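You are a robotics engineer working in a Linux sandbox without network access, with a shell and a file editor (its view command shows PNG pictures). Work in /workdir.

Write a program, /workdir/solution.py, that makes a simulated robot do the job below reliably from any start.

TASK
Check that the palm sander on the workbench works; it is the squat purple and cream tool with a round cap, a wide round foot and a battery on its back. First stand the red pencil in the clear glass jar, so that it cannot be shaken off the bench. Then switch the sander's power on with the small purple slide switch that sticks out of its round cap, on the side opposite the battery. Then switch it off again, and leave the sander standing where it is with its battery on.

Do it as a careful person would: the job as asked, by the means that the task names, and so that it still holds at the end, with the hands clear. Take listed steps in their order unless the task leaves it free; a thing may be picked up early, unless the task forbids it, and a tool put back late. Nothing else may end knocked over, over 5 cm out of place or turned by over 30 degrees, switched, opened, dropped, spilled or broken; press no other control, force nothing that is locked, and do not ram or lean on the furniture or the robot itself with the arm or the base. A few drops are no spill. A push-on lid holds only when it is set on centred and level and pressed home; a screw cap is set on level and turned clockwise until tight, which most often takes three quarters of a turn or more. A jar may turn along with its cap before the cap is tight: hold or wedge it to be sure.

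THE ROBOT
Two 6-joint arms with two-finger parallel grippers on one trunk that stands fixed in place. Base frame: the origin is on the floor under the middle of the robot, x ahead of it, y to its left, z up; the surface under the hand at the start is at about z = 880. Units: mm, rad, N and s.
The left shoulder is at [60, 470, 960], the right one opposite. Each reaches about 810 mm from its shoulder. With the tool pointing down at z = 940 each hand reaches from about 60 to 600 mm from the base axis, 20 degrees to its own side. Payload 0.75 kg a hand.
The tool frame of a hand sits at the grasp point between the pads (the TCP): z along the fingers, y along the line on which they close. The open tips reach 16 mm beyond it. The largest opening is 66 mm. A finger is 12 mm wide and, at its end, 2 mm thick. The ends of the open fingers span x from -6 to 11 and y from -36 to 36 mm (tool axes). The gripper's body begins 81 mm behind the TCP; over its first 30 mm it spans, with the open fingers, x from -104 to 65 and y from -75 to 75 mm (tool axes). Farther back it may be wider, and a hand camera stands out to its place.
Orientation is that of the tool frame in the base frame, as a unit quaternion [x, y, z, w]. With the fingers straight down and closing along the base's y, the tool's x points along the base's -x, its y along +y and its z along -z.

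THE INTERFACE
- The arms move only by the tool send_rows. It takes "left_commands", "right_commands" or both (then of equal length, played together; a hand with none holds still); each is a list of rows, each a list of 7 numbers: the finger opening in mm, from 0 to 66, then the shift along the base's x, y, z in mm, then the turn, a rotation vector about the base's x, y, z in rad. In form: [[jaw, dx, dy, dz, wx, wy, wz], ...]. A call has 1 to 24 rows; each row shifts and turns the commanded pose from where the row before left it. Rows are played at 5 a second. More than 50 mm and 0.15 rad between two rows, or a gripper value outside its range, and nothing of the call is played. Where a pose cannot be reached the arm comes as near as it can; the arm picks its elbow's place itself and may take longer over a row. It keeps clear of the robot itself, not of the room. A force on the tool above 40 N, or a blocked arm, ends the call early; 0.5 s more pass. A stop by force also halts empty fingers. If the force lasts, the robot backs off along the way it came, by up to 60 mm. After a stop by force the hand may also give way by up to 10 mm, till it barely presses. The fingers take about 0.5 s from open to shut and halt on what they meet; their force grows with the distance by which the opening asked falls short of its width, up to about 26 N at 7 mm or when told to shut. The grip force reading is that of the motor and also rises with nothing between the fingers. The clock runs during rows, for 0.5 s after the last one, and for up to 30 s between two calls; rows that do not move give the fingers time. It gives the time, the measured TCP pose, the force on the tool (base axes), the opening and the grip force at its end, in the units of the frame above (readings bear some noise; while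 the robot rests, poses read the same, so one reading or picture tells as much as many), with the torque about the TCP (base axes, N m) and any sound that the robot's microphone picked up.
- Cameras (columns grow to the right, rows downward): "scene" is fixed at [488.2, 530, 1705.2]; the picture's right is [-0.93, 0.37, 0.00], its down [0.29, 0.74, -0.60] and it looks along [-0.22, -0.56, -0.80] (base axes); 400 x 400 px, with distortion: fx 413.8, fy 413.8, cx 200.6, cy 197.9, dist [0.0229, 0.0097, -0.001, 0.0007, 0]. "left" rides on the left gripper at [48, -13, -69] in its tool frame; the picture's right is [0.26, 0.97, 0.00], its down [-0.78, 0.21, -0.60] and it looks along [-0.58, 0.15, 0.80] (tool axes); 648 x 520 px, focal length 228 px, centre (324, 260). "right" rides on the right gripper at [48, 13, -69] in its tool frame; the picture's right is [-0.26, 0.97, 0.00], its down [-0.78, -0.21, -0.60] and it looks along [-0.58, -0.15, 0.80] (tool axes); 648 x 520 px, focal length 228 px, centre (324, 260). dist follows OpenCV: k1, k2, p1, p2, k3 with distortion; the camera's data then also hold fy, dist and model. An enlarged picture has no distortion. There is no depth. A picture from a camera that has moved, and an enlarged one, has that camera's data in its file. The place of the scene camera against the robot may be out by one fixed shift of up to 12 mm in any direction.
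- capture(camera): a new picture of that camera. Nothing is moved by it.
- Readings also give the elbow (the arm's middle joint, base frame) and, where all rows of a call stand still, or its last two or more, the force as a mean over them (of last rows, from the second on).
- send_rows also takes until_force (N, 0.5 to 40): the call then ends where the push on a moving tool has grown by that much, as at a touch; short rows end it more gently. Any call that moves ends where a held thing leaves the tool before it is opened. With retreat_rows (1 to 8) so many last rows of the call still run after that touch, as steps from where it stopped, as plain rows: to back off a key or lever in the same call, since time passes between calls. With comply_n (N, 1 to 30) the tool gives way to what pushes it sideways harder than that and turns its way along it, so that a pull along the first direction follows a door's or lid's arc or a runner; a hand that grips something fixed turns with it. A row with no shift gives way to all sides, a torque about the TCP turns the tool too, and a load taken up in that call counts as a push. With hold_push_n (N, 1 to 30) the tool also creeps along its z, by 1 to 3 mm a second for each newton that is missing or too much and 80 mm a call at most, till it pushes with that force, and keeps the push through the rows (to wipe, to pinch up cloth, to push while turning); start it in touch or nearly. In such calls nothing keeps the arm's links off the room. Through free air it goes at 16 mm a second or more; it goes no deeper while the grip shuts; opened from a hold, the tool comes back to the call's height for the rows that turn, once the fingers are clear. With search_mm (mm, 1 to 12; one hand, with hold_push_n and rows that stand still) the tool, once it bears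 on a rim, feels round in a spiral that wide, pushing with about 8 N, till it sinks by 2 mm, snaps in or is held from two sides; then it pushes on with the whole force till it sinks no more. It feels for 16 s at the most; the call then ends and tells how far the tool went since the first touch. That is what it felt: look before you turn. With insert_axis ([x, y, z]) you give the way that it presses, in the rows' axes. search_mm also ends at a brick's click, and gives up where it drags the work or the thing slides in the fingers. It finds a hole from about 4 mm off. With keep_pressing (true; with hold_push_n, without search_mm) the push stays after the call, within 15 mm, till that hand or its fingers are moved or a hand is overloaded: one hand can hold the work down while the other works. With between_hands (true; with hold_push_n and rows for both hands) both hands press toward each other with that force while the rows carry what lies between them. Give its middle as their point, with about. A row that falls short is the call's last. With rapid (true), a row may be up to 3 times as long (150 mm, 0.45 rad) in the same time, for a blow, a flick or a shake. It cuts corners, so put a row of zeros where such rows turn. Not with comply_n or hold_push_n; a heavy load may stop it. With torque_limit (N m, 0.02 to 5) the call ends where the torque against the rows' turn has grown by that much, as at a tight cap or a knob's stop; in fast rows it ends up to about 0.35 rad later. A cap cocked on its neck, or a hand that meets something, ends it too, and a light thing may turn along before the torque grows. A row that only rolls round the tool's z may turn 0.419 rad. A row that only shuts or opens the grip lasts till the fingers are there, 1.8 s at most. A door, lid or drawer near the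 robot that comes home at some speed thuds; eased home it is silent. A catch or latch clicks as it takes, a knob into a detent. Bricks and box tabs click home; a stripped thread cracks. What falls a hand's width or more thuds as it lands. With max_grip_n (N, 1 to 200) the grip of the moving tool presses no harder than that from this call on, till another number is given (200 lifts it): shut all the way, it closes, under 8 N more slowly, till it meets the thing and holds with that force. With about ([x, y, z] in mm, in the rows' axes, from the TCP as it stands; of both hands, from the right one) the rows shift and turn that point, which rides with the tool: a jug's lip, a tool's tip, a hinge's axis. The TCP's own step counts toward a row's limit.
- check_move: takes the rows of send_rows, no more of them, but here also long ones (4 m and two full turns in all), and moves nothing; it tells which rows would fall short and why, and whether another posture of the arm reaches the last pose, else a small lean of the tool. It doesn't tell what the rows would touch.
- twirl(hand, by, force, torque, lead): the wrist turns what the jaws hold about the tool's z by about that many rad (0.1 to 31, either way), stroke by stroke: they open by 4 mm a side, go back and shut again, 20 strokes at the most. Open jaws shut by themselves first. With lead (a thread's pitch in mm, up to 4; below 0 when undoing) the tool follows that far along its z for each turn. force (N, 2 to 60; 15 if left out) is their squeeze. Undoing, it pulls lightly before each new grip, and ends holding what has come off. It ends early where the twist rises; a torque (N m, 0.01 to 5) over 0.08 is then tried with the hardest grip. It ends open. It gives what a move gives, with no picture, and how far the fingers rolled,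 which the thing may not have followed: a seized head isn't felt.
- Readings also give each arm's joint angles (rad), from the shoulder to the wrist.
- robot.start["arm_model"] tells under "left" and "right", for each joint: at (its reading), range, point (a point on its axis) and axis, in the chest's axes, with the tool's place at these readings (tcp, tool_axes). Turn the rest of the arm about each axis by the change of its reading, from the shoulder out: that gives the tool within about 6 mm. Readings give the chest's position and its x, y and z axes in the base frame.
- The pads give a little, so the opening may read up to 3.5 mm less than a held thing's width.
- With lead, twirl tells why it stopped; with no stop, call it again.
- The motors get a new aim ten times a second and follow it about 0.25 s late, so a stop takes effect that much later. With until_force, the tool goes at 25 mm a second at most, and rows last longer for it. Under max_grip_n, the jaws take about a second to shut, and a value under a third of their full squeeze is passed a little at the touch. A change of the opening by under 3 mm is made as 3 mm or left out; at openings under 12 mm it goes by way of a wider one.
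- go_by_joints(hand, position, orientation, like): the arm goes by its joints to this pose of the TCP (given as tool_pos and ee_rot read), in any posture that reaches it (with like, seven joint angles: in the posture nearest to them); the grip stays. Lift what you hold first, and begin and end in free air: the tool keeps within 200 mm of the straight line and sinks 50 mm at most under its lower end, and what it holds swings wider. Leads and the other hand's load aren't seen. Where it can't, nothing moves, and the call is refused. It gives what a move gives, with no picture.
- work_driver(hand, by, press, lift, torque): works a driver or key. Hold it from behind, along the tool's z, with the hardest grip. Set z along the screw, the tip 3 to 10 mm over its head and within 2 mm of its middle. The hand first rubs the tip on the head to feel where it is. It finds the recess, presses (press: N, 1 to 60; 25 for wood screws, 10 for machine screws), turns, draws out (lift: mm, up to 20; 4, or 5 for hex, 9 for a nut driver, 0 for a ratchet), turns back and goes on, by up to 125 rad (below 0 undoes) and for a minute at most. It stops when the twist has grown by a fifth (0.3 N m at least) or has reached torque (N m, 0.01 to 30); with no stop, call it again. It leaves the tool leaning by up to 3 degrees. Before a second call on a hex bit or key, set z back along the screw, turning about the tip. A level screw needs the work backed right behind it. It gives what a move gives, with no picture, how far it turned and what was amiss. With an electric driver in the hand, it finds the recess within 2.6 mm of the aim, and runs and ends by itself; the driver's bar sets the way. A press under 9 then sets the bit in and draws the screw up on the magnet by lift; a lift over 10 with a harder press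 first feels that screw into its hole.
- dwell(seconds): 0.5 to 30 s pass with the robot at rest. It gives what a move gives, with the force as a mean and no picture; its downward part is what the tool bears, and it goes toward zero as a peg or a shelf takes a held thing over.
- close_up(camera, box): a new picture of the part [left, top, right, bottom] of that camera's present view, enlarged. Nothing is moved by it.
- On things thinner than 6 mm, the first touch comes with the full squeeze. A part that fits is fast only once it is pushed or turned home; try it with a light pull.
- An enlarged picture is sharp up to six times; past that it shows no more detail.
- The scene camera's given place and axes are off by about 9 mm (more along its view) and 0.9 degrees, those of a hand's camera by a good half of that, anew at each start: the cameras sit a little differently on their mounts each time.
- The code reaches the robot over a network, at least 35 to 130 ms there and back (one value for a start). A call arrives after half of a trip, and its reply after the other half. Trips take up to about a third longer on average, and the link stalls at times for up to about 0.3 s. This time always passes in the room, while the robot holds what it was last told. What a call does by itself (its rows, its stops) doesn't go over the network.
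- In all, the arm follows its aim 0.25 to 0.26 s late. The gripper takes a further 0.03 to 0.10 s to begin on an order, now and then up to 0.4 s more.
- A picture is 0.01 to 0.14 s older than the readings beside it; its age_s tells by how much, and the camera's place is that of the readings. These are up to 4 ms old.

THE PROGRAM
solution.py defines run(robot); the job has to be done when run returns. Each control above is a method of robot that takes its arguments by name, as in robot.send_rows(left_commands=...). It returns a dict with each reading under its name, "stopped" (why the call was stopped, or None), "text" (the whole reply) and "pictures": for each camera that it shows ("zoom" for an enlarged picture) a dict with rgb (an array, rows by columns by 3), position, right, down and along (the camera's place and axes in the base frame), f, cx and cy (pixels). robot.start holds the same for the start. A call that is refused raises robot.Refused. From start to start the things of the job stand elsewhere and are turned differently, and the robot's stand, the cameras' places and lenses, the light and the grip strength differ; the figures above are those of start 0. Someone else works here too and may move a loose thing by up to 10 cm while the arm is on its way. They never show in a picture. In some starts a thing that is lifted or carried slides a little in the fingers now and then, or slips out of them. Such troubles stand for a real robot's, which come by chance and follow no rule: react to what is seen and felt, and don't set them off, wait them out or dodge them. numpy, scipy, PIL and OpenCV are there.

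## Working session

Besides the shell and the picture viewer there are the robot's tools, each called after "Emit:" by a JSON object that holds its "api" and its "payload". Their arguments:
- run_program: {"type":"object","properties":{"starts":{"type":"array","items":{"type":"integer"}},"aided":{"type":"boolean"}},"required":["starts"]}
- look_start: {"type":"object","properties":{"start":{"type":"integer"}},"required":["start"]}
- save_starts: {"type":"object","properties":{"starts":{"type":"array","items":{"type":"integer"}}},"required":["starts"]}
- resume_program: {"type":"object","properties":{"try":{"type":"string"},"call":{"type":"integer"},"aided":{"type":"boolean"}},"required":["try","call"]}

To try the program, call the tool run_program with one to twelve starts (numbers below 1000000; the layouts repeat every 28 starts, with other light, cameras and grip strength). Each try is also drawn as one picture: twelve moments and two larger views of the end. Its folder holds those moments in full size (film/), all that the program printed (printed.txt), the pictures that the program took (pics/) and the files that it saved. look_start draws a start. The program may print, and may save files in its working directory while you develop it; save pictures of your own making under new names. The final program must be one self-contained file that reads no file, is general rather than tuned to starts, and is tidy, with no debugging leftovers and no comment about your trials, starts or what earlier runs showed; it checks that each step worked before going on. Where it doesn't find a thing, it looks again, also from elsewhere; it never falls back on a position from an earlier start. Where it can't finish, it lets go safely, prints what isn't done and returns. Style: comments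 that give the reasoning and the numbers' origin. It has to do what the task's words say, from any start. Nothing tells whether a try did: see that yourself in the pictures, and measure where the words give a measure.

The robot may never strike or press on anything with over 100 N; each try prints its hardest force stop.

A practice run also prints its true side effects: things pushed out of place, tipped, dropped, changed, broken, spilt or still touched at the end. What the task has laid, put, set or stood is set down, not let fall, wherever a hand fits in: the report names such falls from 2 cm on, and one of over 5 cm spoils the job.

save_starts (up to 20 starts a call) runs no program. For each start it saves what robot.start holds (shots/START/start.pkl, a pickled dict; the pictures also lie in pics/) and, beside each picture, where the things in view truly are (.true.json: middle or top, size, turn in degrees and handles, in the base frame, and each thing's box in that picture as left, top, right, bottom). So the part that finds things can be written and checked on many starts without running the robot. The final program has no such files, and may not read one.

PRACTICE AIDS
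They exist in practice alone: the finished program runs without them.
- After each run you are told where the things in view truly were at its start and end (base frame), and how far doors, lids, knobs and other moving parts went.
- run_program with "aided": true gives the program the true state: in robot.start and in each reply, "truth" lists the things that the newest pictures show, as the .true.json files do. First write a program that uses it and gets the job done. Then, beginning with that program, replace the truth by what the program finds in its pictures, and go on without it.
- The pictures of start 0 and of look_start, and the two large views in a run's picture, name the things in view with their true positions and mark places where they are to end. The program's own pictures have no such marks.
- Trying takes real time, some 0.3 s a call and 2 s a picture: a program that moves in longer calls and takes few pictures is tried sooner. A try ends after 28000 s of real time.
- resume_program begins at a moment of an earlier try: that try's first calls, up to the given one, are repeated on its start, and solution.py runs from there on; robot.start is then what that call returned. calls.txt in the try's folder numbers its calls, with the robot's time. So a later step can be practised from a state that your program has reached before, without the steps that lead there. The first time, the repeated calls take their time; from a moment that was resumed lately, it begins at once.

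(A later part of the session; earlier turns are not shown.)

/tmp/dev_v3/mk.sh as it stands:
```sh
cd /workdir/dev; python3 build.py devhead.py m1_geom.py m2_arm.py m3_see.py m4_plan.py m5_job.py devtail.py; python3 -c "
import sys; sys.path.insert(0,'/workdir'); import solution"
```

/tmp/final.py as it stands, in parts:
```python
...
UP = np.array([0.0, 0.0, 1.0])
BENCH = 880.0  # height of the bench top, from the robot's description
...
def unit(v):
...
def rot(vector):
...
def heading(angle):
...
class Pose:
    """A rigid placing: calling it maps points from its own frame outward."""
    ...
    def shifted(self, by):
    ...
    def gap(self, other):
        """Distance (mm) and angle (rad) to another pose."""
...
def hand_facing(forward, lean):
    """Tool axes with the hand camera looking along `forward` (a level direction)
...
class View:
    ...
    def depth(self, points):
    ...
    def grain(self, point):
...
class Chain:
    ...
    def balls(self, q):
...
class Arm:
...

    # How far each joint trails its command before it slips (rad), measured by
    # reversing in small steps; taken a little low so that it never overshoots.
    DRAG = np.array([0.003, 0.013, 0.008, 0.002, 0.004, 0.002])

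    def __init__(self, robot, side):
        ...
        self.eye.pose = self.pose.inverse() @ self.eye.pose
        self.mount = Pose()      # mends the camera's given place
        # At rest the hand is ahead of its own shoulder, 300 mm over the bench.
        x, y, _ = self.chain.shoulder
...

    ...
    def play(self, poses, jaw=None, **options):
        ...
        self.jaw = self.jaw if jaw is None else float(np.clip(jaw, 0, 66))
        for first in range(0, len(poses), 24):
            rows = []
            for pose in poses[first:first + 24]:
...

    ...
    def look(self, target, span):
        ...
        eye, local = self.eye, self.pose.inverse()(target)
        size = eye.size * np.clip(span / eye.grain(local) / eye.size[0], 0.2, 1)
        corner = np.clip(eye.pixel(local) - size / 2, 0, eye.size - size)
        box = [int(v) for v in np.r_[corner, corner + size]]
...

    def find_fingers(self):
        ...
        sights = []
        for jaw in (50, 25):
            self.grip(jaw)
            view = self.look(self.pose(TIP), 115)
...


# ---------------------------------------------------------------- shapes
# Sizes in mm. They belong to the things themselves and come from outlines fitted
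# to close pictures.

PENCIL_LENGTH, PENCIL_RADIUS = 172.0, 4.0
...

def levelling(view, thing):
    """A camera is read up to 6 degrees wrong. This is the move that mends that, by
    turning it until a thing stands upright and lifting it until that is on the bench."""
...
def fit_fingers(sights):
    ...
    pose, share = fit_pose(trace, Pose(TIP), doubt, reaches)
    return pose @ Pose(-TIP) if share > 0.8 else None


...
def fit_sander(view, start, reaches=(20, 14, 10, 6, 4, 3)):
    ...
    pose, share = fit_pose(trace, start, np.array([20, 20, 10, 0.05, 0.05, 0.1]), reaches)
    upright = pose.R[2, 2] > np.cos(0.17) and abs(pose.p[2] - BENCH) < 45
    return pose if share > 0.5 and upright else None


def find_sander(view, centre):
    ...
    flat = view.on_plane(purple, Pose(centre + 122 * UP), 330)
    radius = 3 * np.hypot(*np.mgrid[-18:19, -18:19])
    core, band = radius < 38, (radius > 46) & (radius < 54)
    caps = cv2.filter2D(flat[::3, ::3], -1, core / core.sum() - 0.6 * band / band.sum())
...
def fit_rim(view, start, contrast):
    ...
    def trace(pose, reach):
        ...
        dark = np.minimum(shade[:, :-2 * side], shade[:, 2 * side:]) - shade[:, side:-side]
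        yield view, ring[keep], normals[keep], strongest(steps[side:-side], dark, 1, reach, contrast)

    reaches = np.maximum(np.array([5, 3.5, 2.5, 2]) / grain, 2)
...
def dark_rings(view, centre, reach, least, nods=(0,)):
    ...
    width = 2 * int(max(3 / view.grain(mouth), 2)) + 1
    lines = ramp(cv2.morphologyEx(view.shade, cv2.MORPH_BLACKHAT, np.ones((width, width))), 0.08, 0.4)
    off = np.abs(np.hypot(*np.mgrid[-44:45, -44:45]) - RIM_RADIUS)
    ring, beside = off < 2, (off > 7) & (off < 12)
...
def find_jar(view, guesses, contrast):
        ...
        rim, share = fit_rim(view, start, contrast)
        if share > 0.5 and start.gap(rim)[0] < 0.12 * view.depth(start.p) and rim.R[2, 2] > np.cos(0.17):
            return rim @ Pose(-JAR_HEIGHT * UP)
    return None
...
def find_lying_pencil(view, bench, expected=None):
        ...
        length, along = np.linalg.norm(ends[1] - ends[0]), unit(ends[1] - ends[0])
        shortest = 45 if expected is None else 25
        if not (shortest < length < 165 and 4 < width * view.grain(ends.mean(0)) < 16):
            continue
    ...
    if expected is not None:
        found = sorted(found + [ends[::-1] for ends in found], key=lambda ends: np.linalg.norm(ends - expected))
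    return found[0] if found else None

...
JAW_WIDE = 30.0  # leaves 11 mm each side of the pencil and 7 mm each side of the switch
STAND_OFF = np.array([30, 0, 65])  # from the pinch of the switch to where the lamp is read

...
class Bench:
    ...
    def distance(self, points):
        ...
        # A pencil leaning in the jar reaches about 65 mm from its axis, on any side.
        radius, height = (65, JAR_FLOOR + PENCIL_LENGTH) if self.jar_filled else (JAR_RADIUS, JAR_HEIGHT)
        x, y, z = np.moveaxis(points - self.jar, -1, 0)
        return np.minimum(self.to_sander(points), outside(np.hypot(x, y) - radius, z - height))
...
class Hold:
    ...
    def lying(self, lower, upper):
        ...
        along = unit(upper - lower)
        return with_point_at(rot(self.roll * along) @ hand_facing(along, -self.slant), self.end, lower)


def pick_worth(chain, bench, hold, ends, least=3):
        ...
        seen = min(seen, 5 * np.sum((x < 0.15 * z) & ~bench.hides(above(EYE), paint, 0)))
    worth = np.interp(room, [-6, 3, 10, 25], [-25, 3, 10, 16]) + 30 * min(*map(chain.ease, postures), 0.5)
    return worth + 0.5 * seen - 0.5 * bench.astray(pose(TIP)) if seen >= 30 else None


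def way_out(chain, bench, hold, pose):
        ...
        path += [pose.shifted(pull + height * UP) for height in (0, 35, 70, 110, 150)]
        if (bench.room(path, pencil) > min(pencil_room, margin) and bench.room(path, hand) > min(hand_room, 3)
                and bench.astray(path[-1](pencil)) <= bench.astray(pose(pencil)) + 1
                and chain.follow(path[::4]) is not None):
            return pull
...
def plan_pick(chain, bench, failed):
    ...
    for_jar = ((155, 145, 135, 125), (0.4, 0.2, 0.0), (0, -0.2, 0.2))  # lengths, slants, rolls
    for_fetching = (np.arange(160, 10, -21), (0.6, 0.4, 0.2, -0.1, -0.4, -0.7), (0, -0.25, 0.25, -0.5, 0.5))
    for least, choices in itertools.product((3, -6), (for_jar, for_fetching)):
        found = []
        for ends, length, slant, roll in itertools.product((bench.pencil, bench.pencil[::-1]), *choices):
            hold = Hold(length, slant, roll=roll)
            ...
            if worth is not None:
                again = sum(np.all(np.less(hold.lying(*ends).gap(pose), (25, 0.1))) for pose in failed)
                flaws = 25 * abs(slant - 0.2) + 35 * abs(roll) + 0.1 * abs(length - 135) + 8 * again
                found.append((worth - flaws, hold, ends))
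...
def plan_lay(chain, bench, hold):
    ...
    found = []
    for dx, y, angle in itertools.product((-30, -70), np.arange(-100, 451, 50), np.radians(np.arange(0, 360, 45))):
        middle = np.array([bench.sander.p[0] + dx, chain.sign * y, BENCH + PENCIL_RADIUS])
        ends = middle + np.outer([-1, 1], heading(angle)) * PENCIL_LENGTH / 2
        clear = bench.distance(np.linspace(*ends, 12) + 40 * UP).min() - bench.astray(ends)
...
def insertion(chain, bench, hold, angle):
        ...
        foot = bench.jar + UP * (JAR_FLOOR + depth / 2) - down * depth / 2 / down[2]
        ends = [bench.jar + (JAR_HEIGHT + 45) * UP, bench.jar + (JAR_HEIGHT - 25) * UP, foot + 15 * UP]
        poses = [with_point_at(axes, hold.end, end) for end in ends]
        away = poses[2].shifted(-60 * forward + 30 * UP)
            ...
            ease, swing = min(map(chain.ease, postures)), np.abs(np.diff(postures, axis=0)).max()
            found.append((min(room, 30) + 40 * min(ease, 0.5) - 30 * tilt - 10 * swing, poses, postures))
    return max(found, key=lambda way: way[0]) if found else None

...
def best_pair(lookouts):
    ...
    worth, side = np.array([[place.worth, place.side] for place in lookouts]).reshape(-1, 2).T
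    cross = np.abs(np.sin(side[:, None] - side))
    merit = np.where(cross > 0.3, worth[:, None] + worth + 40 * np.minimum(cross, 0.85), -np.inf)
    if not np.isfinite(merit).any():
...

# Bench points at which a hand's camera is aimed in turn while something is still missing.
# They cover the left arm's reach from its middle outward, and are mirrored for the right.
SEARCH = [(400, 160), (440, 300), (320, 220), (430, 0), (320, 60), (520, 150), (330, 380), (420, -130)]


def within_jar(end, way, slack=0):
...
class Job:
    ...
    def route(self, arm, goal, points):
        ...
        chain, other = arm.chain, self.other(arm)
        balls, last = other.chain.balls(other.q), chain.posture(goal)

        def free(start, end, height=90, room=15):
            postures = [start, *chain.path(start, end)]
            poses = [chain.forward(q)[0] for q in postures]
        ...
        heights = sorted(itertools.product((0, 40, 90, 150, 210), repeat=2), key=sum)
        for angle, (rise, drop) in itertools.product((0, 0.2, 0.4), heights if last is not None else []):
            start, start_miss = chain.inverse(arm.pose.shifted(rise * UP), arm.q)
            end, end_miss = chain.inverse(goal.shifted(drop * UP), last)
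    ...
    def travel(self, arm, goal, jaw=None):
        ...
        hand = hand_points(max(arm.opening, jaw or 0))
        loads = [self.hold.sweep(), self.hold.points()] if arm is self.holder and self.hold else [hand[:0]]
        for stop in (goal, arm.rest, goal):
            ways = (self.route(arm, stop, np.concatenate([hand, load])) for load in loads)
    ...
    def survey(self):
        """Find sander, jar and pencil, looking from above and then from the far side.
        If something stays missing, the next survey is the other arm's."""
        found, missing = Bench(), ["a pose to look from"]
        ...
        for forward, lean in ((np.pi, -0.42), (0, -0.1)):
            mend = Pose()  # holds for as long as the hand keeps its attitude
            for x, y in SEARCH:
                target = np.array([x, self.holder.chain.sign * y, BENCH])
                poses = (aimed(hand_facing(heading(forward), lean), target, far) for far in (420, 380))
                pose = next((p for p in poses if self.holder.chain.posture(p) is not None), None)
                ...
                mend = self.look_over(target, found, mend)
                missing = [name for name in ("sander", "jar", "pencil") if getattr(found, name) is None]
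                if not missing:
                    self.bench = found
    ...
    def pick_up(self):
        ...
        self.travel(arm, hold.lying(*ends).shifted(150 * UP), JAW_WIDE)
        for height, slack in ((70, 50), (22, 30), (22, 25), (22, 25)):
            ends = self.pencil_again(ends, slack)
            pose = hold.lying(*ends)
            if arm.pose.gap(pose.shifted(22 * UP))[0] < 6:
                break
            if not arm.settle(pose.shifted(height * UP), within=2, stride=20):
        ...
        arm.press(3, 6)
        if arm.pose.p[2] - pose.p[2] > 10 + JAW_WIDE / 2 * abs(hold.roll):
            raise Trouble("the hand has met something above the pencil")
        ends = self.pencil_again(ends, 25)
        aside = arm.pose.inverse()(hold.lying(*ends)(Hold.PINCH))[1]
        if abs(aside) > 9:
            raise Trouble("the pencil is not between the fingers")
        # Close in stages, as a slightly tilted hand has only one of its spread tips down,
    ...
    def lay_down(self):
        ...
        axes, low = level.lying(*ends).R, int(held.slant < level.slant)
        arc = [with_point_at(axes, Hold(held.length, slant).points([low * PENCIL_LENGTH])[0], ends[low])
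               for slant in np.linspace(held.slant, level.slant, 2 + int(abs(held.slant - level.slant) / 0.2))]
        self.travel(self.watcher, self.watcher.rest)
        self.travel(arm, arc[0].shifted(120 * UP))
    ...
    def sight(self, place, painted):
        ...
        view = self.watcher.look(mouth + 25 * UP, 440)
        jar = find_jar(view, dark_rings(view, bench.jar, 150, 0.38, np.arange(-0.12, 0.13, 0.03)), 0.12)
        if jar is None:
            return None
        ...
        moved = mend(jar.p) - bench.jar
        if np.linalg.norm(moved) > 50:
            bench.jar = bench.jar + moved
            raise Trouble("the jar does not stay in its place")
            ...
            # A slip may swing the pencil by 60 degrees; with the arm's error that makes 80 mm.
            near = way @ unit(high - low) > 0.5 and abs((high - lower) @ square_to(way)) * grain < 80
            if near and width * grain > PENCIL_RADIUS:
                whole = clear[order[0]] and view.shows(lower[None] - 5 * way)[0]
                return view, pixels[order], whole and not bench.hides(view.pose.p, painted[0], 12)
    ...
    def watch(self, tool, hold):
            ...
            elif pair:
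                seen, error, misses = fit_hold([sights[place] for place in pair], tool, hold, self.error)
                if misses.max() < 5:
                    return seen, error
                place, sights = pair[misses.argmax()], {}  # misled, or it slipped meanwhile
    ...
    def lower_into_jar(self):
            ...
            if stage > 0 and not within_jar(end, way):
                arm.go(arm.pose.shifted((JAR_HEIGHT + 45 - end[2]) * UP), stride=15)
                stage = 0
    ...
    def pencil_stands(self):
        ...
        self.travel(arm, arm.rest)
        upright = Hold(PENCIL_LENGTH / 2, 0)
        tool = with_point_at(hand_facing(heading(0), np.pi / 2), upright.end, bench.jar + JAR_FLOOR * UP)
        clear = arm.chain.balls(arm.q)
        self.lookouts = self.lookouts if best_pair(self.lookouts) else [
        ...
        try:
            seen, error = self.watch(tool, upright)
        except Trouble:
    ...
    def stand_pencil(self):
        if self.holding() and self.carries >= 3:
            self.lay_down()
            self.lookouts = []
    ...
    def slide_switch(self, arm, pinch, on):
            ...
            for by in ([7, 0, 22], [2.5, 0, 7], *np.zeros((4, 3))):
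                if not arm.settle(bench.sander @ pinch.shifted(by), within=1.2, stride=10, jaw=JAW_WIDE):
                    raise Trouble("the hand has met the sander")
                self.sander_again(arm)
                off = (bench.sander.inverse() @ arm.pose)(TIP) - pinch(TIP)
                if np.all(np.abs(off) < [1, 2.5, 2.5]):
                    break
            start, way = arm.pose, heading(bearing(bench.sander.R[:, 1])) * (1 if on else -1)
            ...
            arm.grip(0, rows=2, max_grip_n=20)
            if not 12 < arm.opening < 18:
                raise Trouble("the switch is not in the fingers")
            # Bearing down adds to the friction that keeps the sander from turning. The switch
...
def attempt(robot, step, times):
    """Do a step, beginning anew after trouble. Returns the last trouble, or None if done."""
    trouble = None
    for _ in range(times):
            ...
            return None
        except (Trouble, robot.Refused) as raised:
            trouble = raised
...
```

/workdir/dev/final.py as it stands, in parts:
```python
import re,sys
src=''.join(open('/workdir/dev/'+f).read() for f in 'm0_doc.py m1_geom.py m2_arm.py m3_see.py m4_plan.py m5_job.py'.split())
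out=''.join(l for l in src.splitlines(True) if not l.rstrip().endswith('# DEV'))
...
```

```bash
cd /workdir/dev; cat > edit1.py <<'EOF'
def sub(f, pairs):
    s=open(f).read()
    for a,b in pairs:
        assert s.count(a)==1,(f,a,s.count(a))
        s=s.replace(a,b)
    open(f,'w').write(s)

sub('m2_arm.py',[
('''    # How far each joint trails its command before it slips (rad), measured by
    # reversing in small steps; taken a little low so that it never overshoots.
''','''    # How far each joint trails its command before it slips (rad): half the play that its
    # friction leaves on a reversal, taken a little low so that it never overshoots.
'''),
('''        self.mount = Pose()      # mends the camera's given place
''','''        self.mount = Pose()  # mends the camera's given place
'''),
('''        for first in range(0, len(poses), 24):
''','''        for first in range(0, len(poses), 24):  # the most that a call takes
'''),
('''        size = eye.size * np.clip(span / eye.grain(local) / eye.size[0], 0.2, 1)
''','''        size = eye.size * np.clip(span / eye.grain(local) / eye.size[0], 0.2, 1)  # sharp to 6 times
'''),
('''        for jaw in (50, 25):
''','''        for jaw in (50, 25):  # both leave the tips apart and well inside the picture
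'''),
])

sub('m3_see.py',[
('''# Sizes in mm. They belong to the things themselves and come from outlines fitted
# to close pictures.
''','''# Sizes in mm. They belong to the things themselves, wherever those stand, and are
# taken from their outlines in close pictures.
'''),
('''        yield view, ring[keep], normals[keep], strongest(steps[side:-side], dark, 1, reach, contrast)
''','''        offsets = strongest(steps[side:-side], dark, 1, reach, contrast)
        yield view, ring[keep], normals[keep], offsets
'''),
('''    lines = ramp(cv2.morphologyEx(view.shade, cv2.MORPH_BLACKHAT, np.ones((width, width))), 0.08, 0.4)
''','''    darkness = cv2.morphologyEx(view.shade, cv2.MORPH_BLACKHAT, np.ones((width, width)))
    lines = ramp(darkness, 0.08, 0.4)  # from the wood's grain up to a clear rim
'''),
('''        if share > 0.5 and start.gap(rim)[0] < 0.12 * view.depth(start.p) and rim.R[2, 2] > np.cos(0.17):
''','''        near = start.gap(rim)[0] < 0.12 * view.depth(start.p)  # a fit that runs off is no rim
        if share > 0.5 and near and upright(rim):
'''),
('''    upright = pose.R[2, 2] > np.cos(0.17) and abs(pose.p[2] - BENCH) < 45
    return pose if share > 0.5 and upright else None
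''','''    on_bench = abs(pose.p[2] - BENCH) < 45  # 6 degrees of camera error at 430 mm
    return pose if share > 0.5 and on_bench and upright(pose) else None
'''),
('''def levelling(view, thing):
''','''def upright(thing):
    """Within 10 degrees, which is the camera's error and some room for the fit's own."""
    return thing.R[2, 2] > np.cos(np.radians(10))


def levelling(view, thing):
'''),
('''        found = sorted(found + [ends[::-1] for ends in found], key=lambda ends: np.linalg.norm(ends - expected))
''','''        found += [ends[::-1] for ends in found]
        found.sort(key=lambda ends: np.linalg.norm(ends - expected))
'''),
('''        shortest = 45 if expected is None else 25
''','''        # The paint is 134 by 8 mm; blur and the camera's tilt may stretch both.
        shortest = 45 if expected is None else 25
'''),
('''    radius = 3 * np.hypot(*np.mgrid[-18:19, -18:19])
''','''    radius = 3 * np.hypot(*np.mgrid[-18:19, -18:19])  # the cap's is 42 mm; steps of 3 will do
'''),
('''    return pose @ Pose(-TIP) if share > 0.8 else None
''','''    return pose @ Pose(-TIP) if share > 0.8 else None  # against bare bench all of it shows
'''),
])

sub('m4_plan.py',[
('''        radius, height = (65, JAR_FLOOR + PENCIL_LENGTH) if self.jar_filled else (JAR_RADIUS, JAR_HEIGHT)
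''','''        radius = 65 if self.jar_filled else JAR_RADIUS
        height = JAR_FLOOR + PENCIL_LENGTH if self.jar_filled else JAR_HEIGHT
'''),
('''        return with_point_at(rot(self.roll * along) @ hand_facing(along, -self.slant), self.end, lower)
''','''        axes = rot(self.roll * along) @ hand_facing(along, -self.slant)
        return with_point_at(axes, self.end, lower)
'''),
('''    worth = np.interp(room, [-6, 3, 10, 25], [-25, 3, 10, 16]) + 30 * min(*map(chain.ease, postures), 0.5)
    return worth + 0.5 * seen - 0.5 * bench.astray(pose(TIP)) if seen >= 30 else None
''','''    # Worths only rank the choices. They count in mm of room, which matters less past 10.
    worth = np.interp(room, [-6, 3, 10, 25], [-25, 3, 10, 16])
    worth += 30 * min(*map(chain.ease, postures), 0.5) + 0.5 * seen - 0.5 * bench.astray(pose(TIP))
    return worth if seen >= 30 else None
'''),
('''        if (bench.room(path, pencil) > min(pencil_room, margin) and bench.room(path, hand) > min(hand_room, 3)
''','''        if (bench.room(path, pencil) > min(pencil_room, margin)
                and bench.room(path, hand) > min(hand_room, 3)
'''),
('''    for_fetching = (np.arange(160, 10, -21), (0.6, 0.4, 0.2, -0.1, -0.4, -0.7), (0, -0.25, 0.25, -0.5, 0.5))
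''','''    for_fetching = (np.arange(160, 10, -21), (0.6, 0.4, 0.2, -0.1, -0.4, -0.7),
                    (0, -0.25, 0.25, -0.5, 0.5))
    both_ways = bench.pencil, bench.pencil[::-1]
'''),
('''itertools.product((bench.pencil, bench.pencil[::-1]), *choices)''','''itertools.product(both_ways, *choices)'''),
('''                again = sum(np.all(np.less(hold.lying(*ends).gap(pose), (25, 0.1))) for pose in failed)
''','''                pose = hold.lying(*ends)
                again = sum(np.all(np.less(pose.gap(other), (25, 0.1))) for other in failed)
'''),
('''    for dx, y, angle in itertools.product((-30, -70), np.arange(-100, 451, 50), np.radians(np.arange(0, 360, 45))):
''','''    for dx, y, angle in itertools.product((-30, -70), np.arange(-100, 451, 50),
                                          np.radians(np.arange(0, 360, 45))):
'''),
('''        ends = [bench.jar + (JAR_HEIGHT + 45) * UP, bench.jar + (JAR_HEIGHT - 25) * UP, foot + 15 * UP]
''','''        ends = [bench.jar + HOVER * UP, bench.jar + (JAR_HEIGHT - 25) * UP, foot + 15 * UP]
'''),
('''STAND_OFF = np''','''HOVER = JAR_HEIGHT + 45  # for the pencil's end: 20 mm of slip and 25 mm of the arm's error
STAND_OFF = np'''),
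('''            found.append((min(room, 30) + 40 * min(ease, 0.5) - 30 * tilt - 10 * swing, poses, postures))
''','''            worth = min(room, 30) + 40 * min(ease, 0.5) - 30 * tilt - 10 * swing
            found.append((worth, poses, postures))
'''),
('''    cross = np.abs(np.sin(side[:, None] - side))
''','''    cross = np.abs(np.sin(side[:, None] - side))  # at 0.3, depth is a third as sure as width
'''),
])

sub('m5_job.py',[
('''SEARCH = [(400, 160), (440, 300), (320, 220), (430, 0), (320, 60), (520, 150), (330, 380), (420, -130)]
''','''SEARCH = [(400, 160), (440, 300), (320, 220), (430, 0), (320, 60), (520, 150), (330, 380),
          (420, -130)]
'''),
('''        for angle, (rise, drop) in itertools.product((0, 0.2, 0.4), heights if last is not None else []):
''','''        for angle, (rise, drop) in itertools.product((0, 0.2, 0.4), heights):
'''),
('''        balls, last = other.chain.balls(other.q), chain.posture(goal)
''','''        balls, last = other.chain.balls(other.q), chain.posture(goal)
        if last is None:
            return None
'''),
('''        loads = [self.hold.sweep(), self.hold.points()] if arm is self.holder and self.hold else [hand[:0]]
''','''        laden = arm is self.holder and self.hold is not None
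        loads = [self.hold.sweep(), self.hold.points()] if laden else [np.empty((0, 3))]
'''),
('''            mend = Pose()  # holds for as long as the hand keeps its attitude
''','''            axes = hand_facing(heading(forward), lean)
            mend = Pose()  # holds for as long as the hand keeps its attitude
'''),
('''(aimed(hand_facing(heading(forward), lean), target, far) for far in (420, 380))''','''(aimed(axes, target, far) for far in (420, 380))'''),
('''                missing = [name for name in ("sander", "jar", "pencil") if getattr(found, name) is None]
''','''                missing = [name for name in THINGS if getattr(found, name) is None]
'''),
('''# Bench points at which''','''THINGS = "sander", "jar", "pencil"
# Bench points at which'''),
('''        arc = [with_point_at(axes, Hold(held.length, slant).points([low * PENCIL_LENGTH])[0], ends[low])
               for slant in np.linspace(held.slant, level.slant, 2 + int(abs(held.slant - level.slant) / 0.2))]
''','''        slants = np.linspace(held.slant, level.slant, 2 + int(abs(held.slant - level.slant) / 0.2))
        lowest = [Hold(held.length, slant).points([low * PENCIL_LENGTH])[0] for slant in slants]
        arc = [with_point_at(axes, point, ends[low]) for point in lowest]
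'''),
('''        jar = find_jar(view, dark_rings(view, bench.jar, 150, 0.38, np.arange(-0.12, 0.13, 0.03)), 0.12)
''','''        # The jar may have been moved by 100 mm, and the camera is read up to 0.1 rad wrong.
        guesses = dark_rings(view, bench.jar, 150, 0.38, np.arange(-0.12, 0.13, 0.03))
        jar = find_jar(view, guesses, 0.12)
'''),
('''        if np.linalg.norm(moved) > 50:
''','''        if np.linalg.norm(moved) > 50:  # more than the two arms' errors together
'''),
('''            near = way @ unit(high - low) > 0.5 and abs((high - lower) @ square_to(way)) * grain < 80
            if near and width * grain > PENCIL_RADIUS:
''','''            aside = abs((high - lower) @ square_to(way)) * grain
            if way @ unit(high - low) > 0.5 and aside < 80 and width * grain > PENCIL_RADIUS:
'''),
('''                seen, error, misses = fit_hold([sights[place] for place in pair], tool, hold, self.error)
''','''                both = [sights[place] for place in pair]
                seen, error, misses = fit_hold(both, tool, hold, self.error)
'''),
('''                if misses.max() < 5:
''','''                if misses.max() < 5:  # a fifth of the room that the mouth leaves
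'''),
('''(JAR_HEIGHT + 45 - end[2])''','''(HOVER - end[2])'''),
('''        upright = Hold(PENCIL_LENGTH / 2, 0)
        tool = with_point_at(hand_facing(heading(0), np.pi / 2), upright.end, bench.jar + JAR_FLOOR * UP)
''','''        # It is looked for as if an unseen hand held it upright on the jar's floor.
        standing, floor = Hold(PENCIL_LENGTH / 2, 0), bench.jar + JAR_FLOOR * UP
        tool = with_point_at(hand_facing(heading(0), np.pi / 2), standing.end, floor)
'''),
('''self.watch(tool, upright)''','''self.watch(tool, standing)'''),
('''                if not arm.settle(bench.sander @ pinch.shifted(by), within=1.2, stride=10, jaw=JAW_WIDE):
''','''                goal = bench.sander @ pinch.shifted(by)
                if not arm.settle(goal, within=1.2, stride=10, jaw=JAW_WIDE):
'''),
('''                if np.all(np.abs(off) < [1, 2.5, 2.5]):
''','''                if np.all(np.abs(off) < [1, 2.5, 2.5]):  # depth matters most: 2 mm to the cap
'''),
('''            if not 12 < arm.opening < 18:
''','''            if not 12 < arm.opening < 18:  # 16 mm, less the pads' give
'''),
('''        if abs(aside) > 9:
''','''        if abs(aside) > 9:  # of the 11 mm that the open fingers leave
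'''),
('''        for height, slack in ((70, 50), (22, 30), (22, 25), (22, 25)):
''','''        # Look again at each height; the nearer the hand, the less can be its own error.
        for height, slack in ((70, 50), (22, 30), (22, 25), (22, 25)):
'''),
('''        if arm.pose.p[2] - pose.p[2] > 10 + JAW_WIDE / 2 * abs(hold.roll):
''','''        if arm.pose.p[2] - pose.p[2] > 10 + JAW_WIDE / 2 * abs(hold.roll):  # past the arm's error
'''),
('''        if self.holding() and self.carries >= 3:
''','''        if self.holding() and self.carries >= 3:  # this hold does not serve, so take a new one
'''),
('''        If something stays missing, the next survey is the other arm's."""''','''        If something stays missing, the arms swap parts, so that the other one looks next."""'''),
('''    """Do a step, beginning anew after trouble. Returns the last trouble, or None if done."""
''','''    """Do a step, beginning anew after trouble, a refused call or a fit that had nothing
    to go on (a ValueError). Returns the last of these, or None if it is done."""
'''),
('''(Trouble, robot.Refused) as''','''(Trouble, robot.Refused, ValueError) as'''),
])
EOF
python3 edit1.py; sh mk.sh; python3 final.py /tmp/final.py; awk 'length>100{print FNR": "length": "$0}' /tmp/final.py; grep -n "upright" /tmp/final.py
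```

```text
258:        upright = tool.R.T @ rot(np.cross(goal.R[:, 2], tool.R[:, 2])) @ goal.R
259:        q[5] = bearing(upright[:, 0]) * (axes[5] @ tool.R[:, 2])
546:def upright(thing):
553:    turning it until a thing stands upright and lifting it until that is on the bench."""
591:    return pose if share > 0.5 and on_bench and upright(pose) else None
678:        if share > 0.5 and near and upright(rim):
1092:    run upright past it, or leaning more where that keeps the elbow well bent. The tips'
1438:        # It is looked for as if an unseen hand held it upright on the jar's floor.
```

```bash
cd /workdir/dev; sed -i 's/        upright = tool.R.T @ rot/        rolled = tool.R.T @ rot/; s/bearing(upright\[:, 0\])/bearing(rolled[:, 0])/' m2_arm.py; sh mk.sh; python3 final.py /tmp/final.py; cat > unused.py <<'E'
import ast,sys,collections
src=open(sys.argv[1]).read(); t=ast.parse(src)
loads=collections.Counter(n.id for n in ast.walk(t) if isinstance(n,ast.Name) and isinstance(n.ctx,ast.Load))
attrs=collections.Counter(n.attr for n in ast.walk(t) if isinstance(n,ast.Attribute) and isinstance(n.ctx,ast.Load))
for n in ast.walk(t):
    if isinstance(n,(ast.FunctionDef,ast.ClassDef)) and not loads[n.name] and not attrs[n.name] and not n.name.startswith('__'): print('def',n.name)
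    if isinstance(n,ast.Attribute) and isinstance(n.ctx,ast.Store) and not attrs[n.attr]: print('attr',n.attr,n.lineno)
    if isinstance(n,(ast.Import,ast.ImportFrom)):
        for a in n.names:
            if not loads[a.asname or a.name]: print('import',a.name)
    if isinstance(n,ast.FunctionDef):
        l={m.id for m in ast.walk(n) if isinstance(m,ast.Name) and isinstance(m.ctx,ast.Load)}
        s={m.id for m in ast.walk(n) if isinstance(m,ast.Name) and isinstance(m.ctx,ast.Store)}|{a.arg for a in n.args.args}
        for x in s-l-{'_','self'}: print('local',n.name,x)
for n in t.body:
    if isinstance(n,ast.Assign):
        for m in ast.walk(n):
            if isinstance(m,ast.Name) and isinstance(m.ctx,ast.Store) and not loads[m.id]: print('global',m.id)
import builtins
stores={m.id for m in ast.walk(t) if isinstance(m,ast.Name) and isinstance(m.ctx,ast.Store)}|{n.name for n in ast.walk(t) if isinstance(n,(ast.FunctionDef,ast.ClassDef))}|{a.arg for a in ast.walk(t) if isinstance(a,ast.arg)}|{a.asname or a.name for n in ast.walk(t) if isinstance(n,(ast.Import,ast.ImportFrom)) for a in n.names}|{h.name for h in ast.walk(t) if isinstance(h,ast.ExceptHandler)}
print('undefined',[x for x in loads if x not in stores and not hasattr(builtins,x)])
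E
python3 unused.py /tmp/final.py; grep -n -i "trial\|start [0-9]\|earlier\|runs\b\|tried\|measured" /tmp/final.py; (OMP_NUM_THREADS=1 timeout 500 python3 mock.py calm 1 > /tmp/c0.txt 2>&1 &); OMP_NUM_THREADS=1 timeout 500 python3 mock.py mc 320 345 > /tmp/c1.txt 2>&1; cut -c1-150 /tmp/c0.txt /tmp/c1.txt | grep -v "\[\] \[\]"; grep -c "^ok" /tmp/c0.txt /tmp/c1.txt
```

```text
undefined []
654:    In a slanting view its size hangs on the camera's tilt, so several `nods` are tried."""
677:        near = start.gap(rim)[0] < 0.12 * view.depth(start.p)  # a fit that runs off is no rim
745:        runs = np.array([PAINT_LENGTH / 2, length - PAINT_LENGTH / 2])  # from ends[0] to the middle
747:            run = runs[plain].mean() if plain.any() else runs.mean()
749:            run = np.clip((expected.mean(0) - ends[0]) @ along, runs[1], runs[0])
827:        It runs sideways under the sander, between the front edge and the other tools."""
ok  14 322 t 177 cpu 3 ['nudge'] ['the pencil is no longer where it lay']
ok  17 325 t 192 cpu 3 ['nudge', 'slip 0.40', 'HIT pencil-jar'] ['the pencil is no longer where it lay']
ok  18 326 t 157 cpu 4 ['jar nudge'] ['the jar does not stay in its place']
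ok  19 327 t 152 cpu 2 ['nudge', 'slip-out', 'fell into jar 75'] ['the pencil is no longer where it lay', 'the pencil is not in the fingers']
ok  20 328 t 150 cpu 2 ['nudge'] ['the pencil is no longer where it lay']
ok  21 329 t 164 cpu 2 ['nudge'] ['the pencil is no longer where it lay']
ok  23 331 t 164 cpu 3 ['nudge'] ['the pencil is no longer where it lay']
ok  26 334 t 171 cpu 3 ['nudge'] ['the pencil is no longer where it lay']
ok  27 335 t 165 cpu 3 ['nudge'] ['the pencil is no longer where it lay']
ok  0 336 t 156 cpu 2 ['nudge'] ['the pencil is no longer where it lay']
ok  1 337 t 194 cpu 3 ['nudge', 'jar nudge'] ['the pencil is no longer where it lay', 'the jar does not stay in its place']
ok  5 341 t 154 cpu 3 ['nudge'] ['the pencil is no longer where it lay']
ok  6 342 t 178 cpu 4 ['nudge'] ['the pencil is no longer where it lay']
ok  7 343 t 178 cpu 3 ['nudge'] ['the pencil is no longer where it lay']
ok  8 344 t 164 cpu 3 ['nudge'] ['the pencil is no longer where it lay']
/tmp/c0.txt:14
/tmp/c1.txt:25
```

```bash
cp /tmp/final.py /workdir/solution.py; cp /tmp/final.py /workdir/dev/final_1.py; cd /workdir; python3 -c "import solution; print('ok')"; rm -rf __pycache__
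```

```text
ok
```

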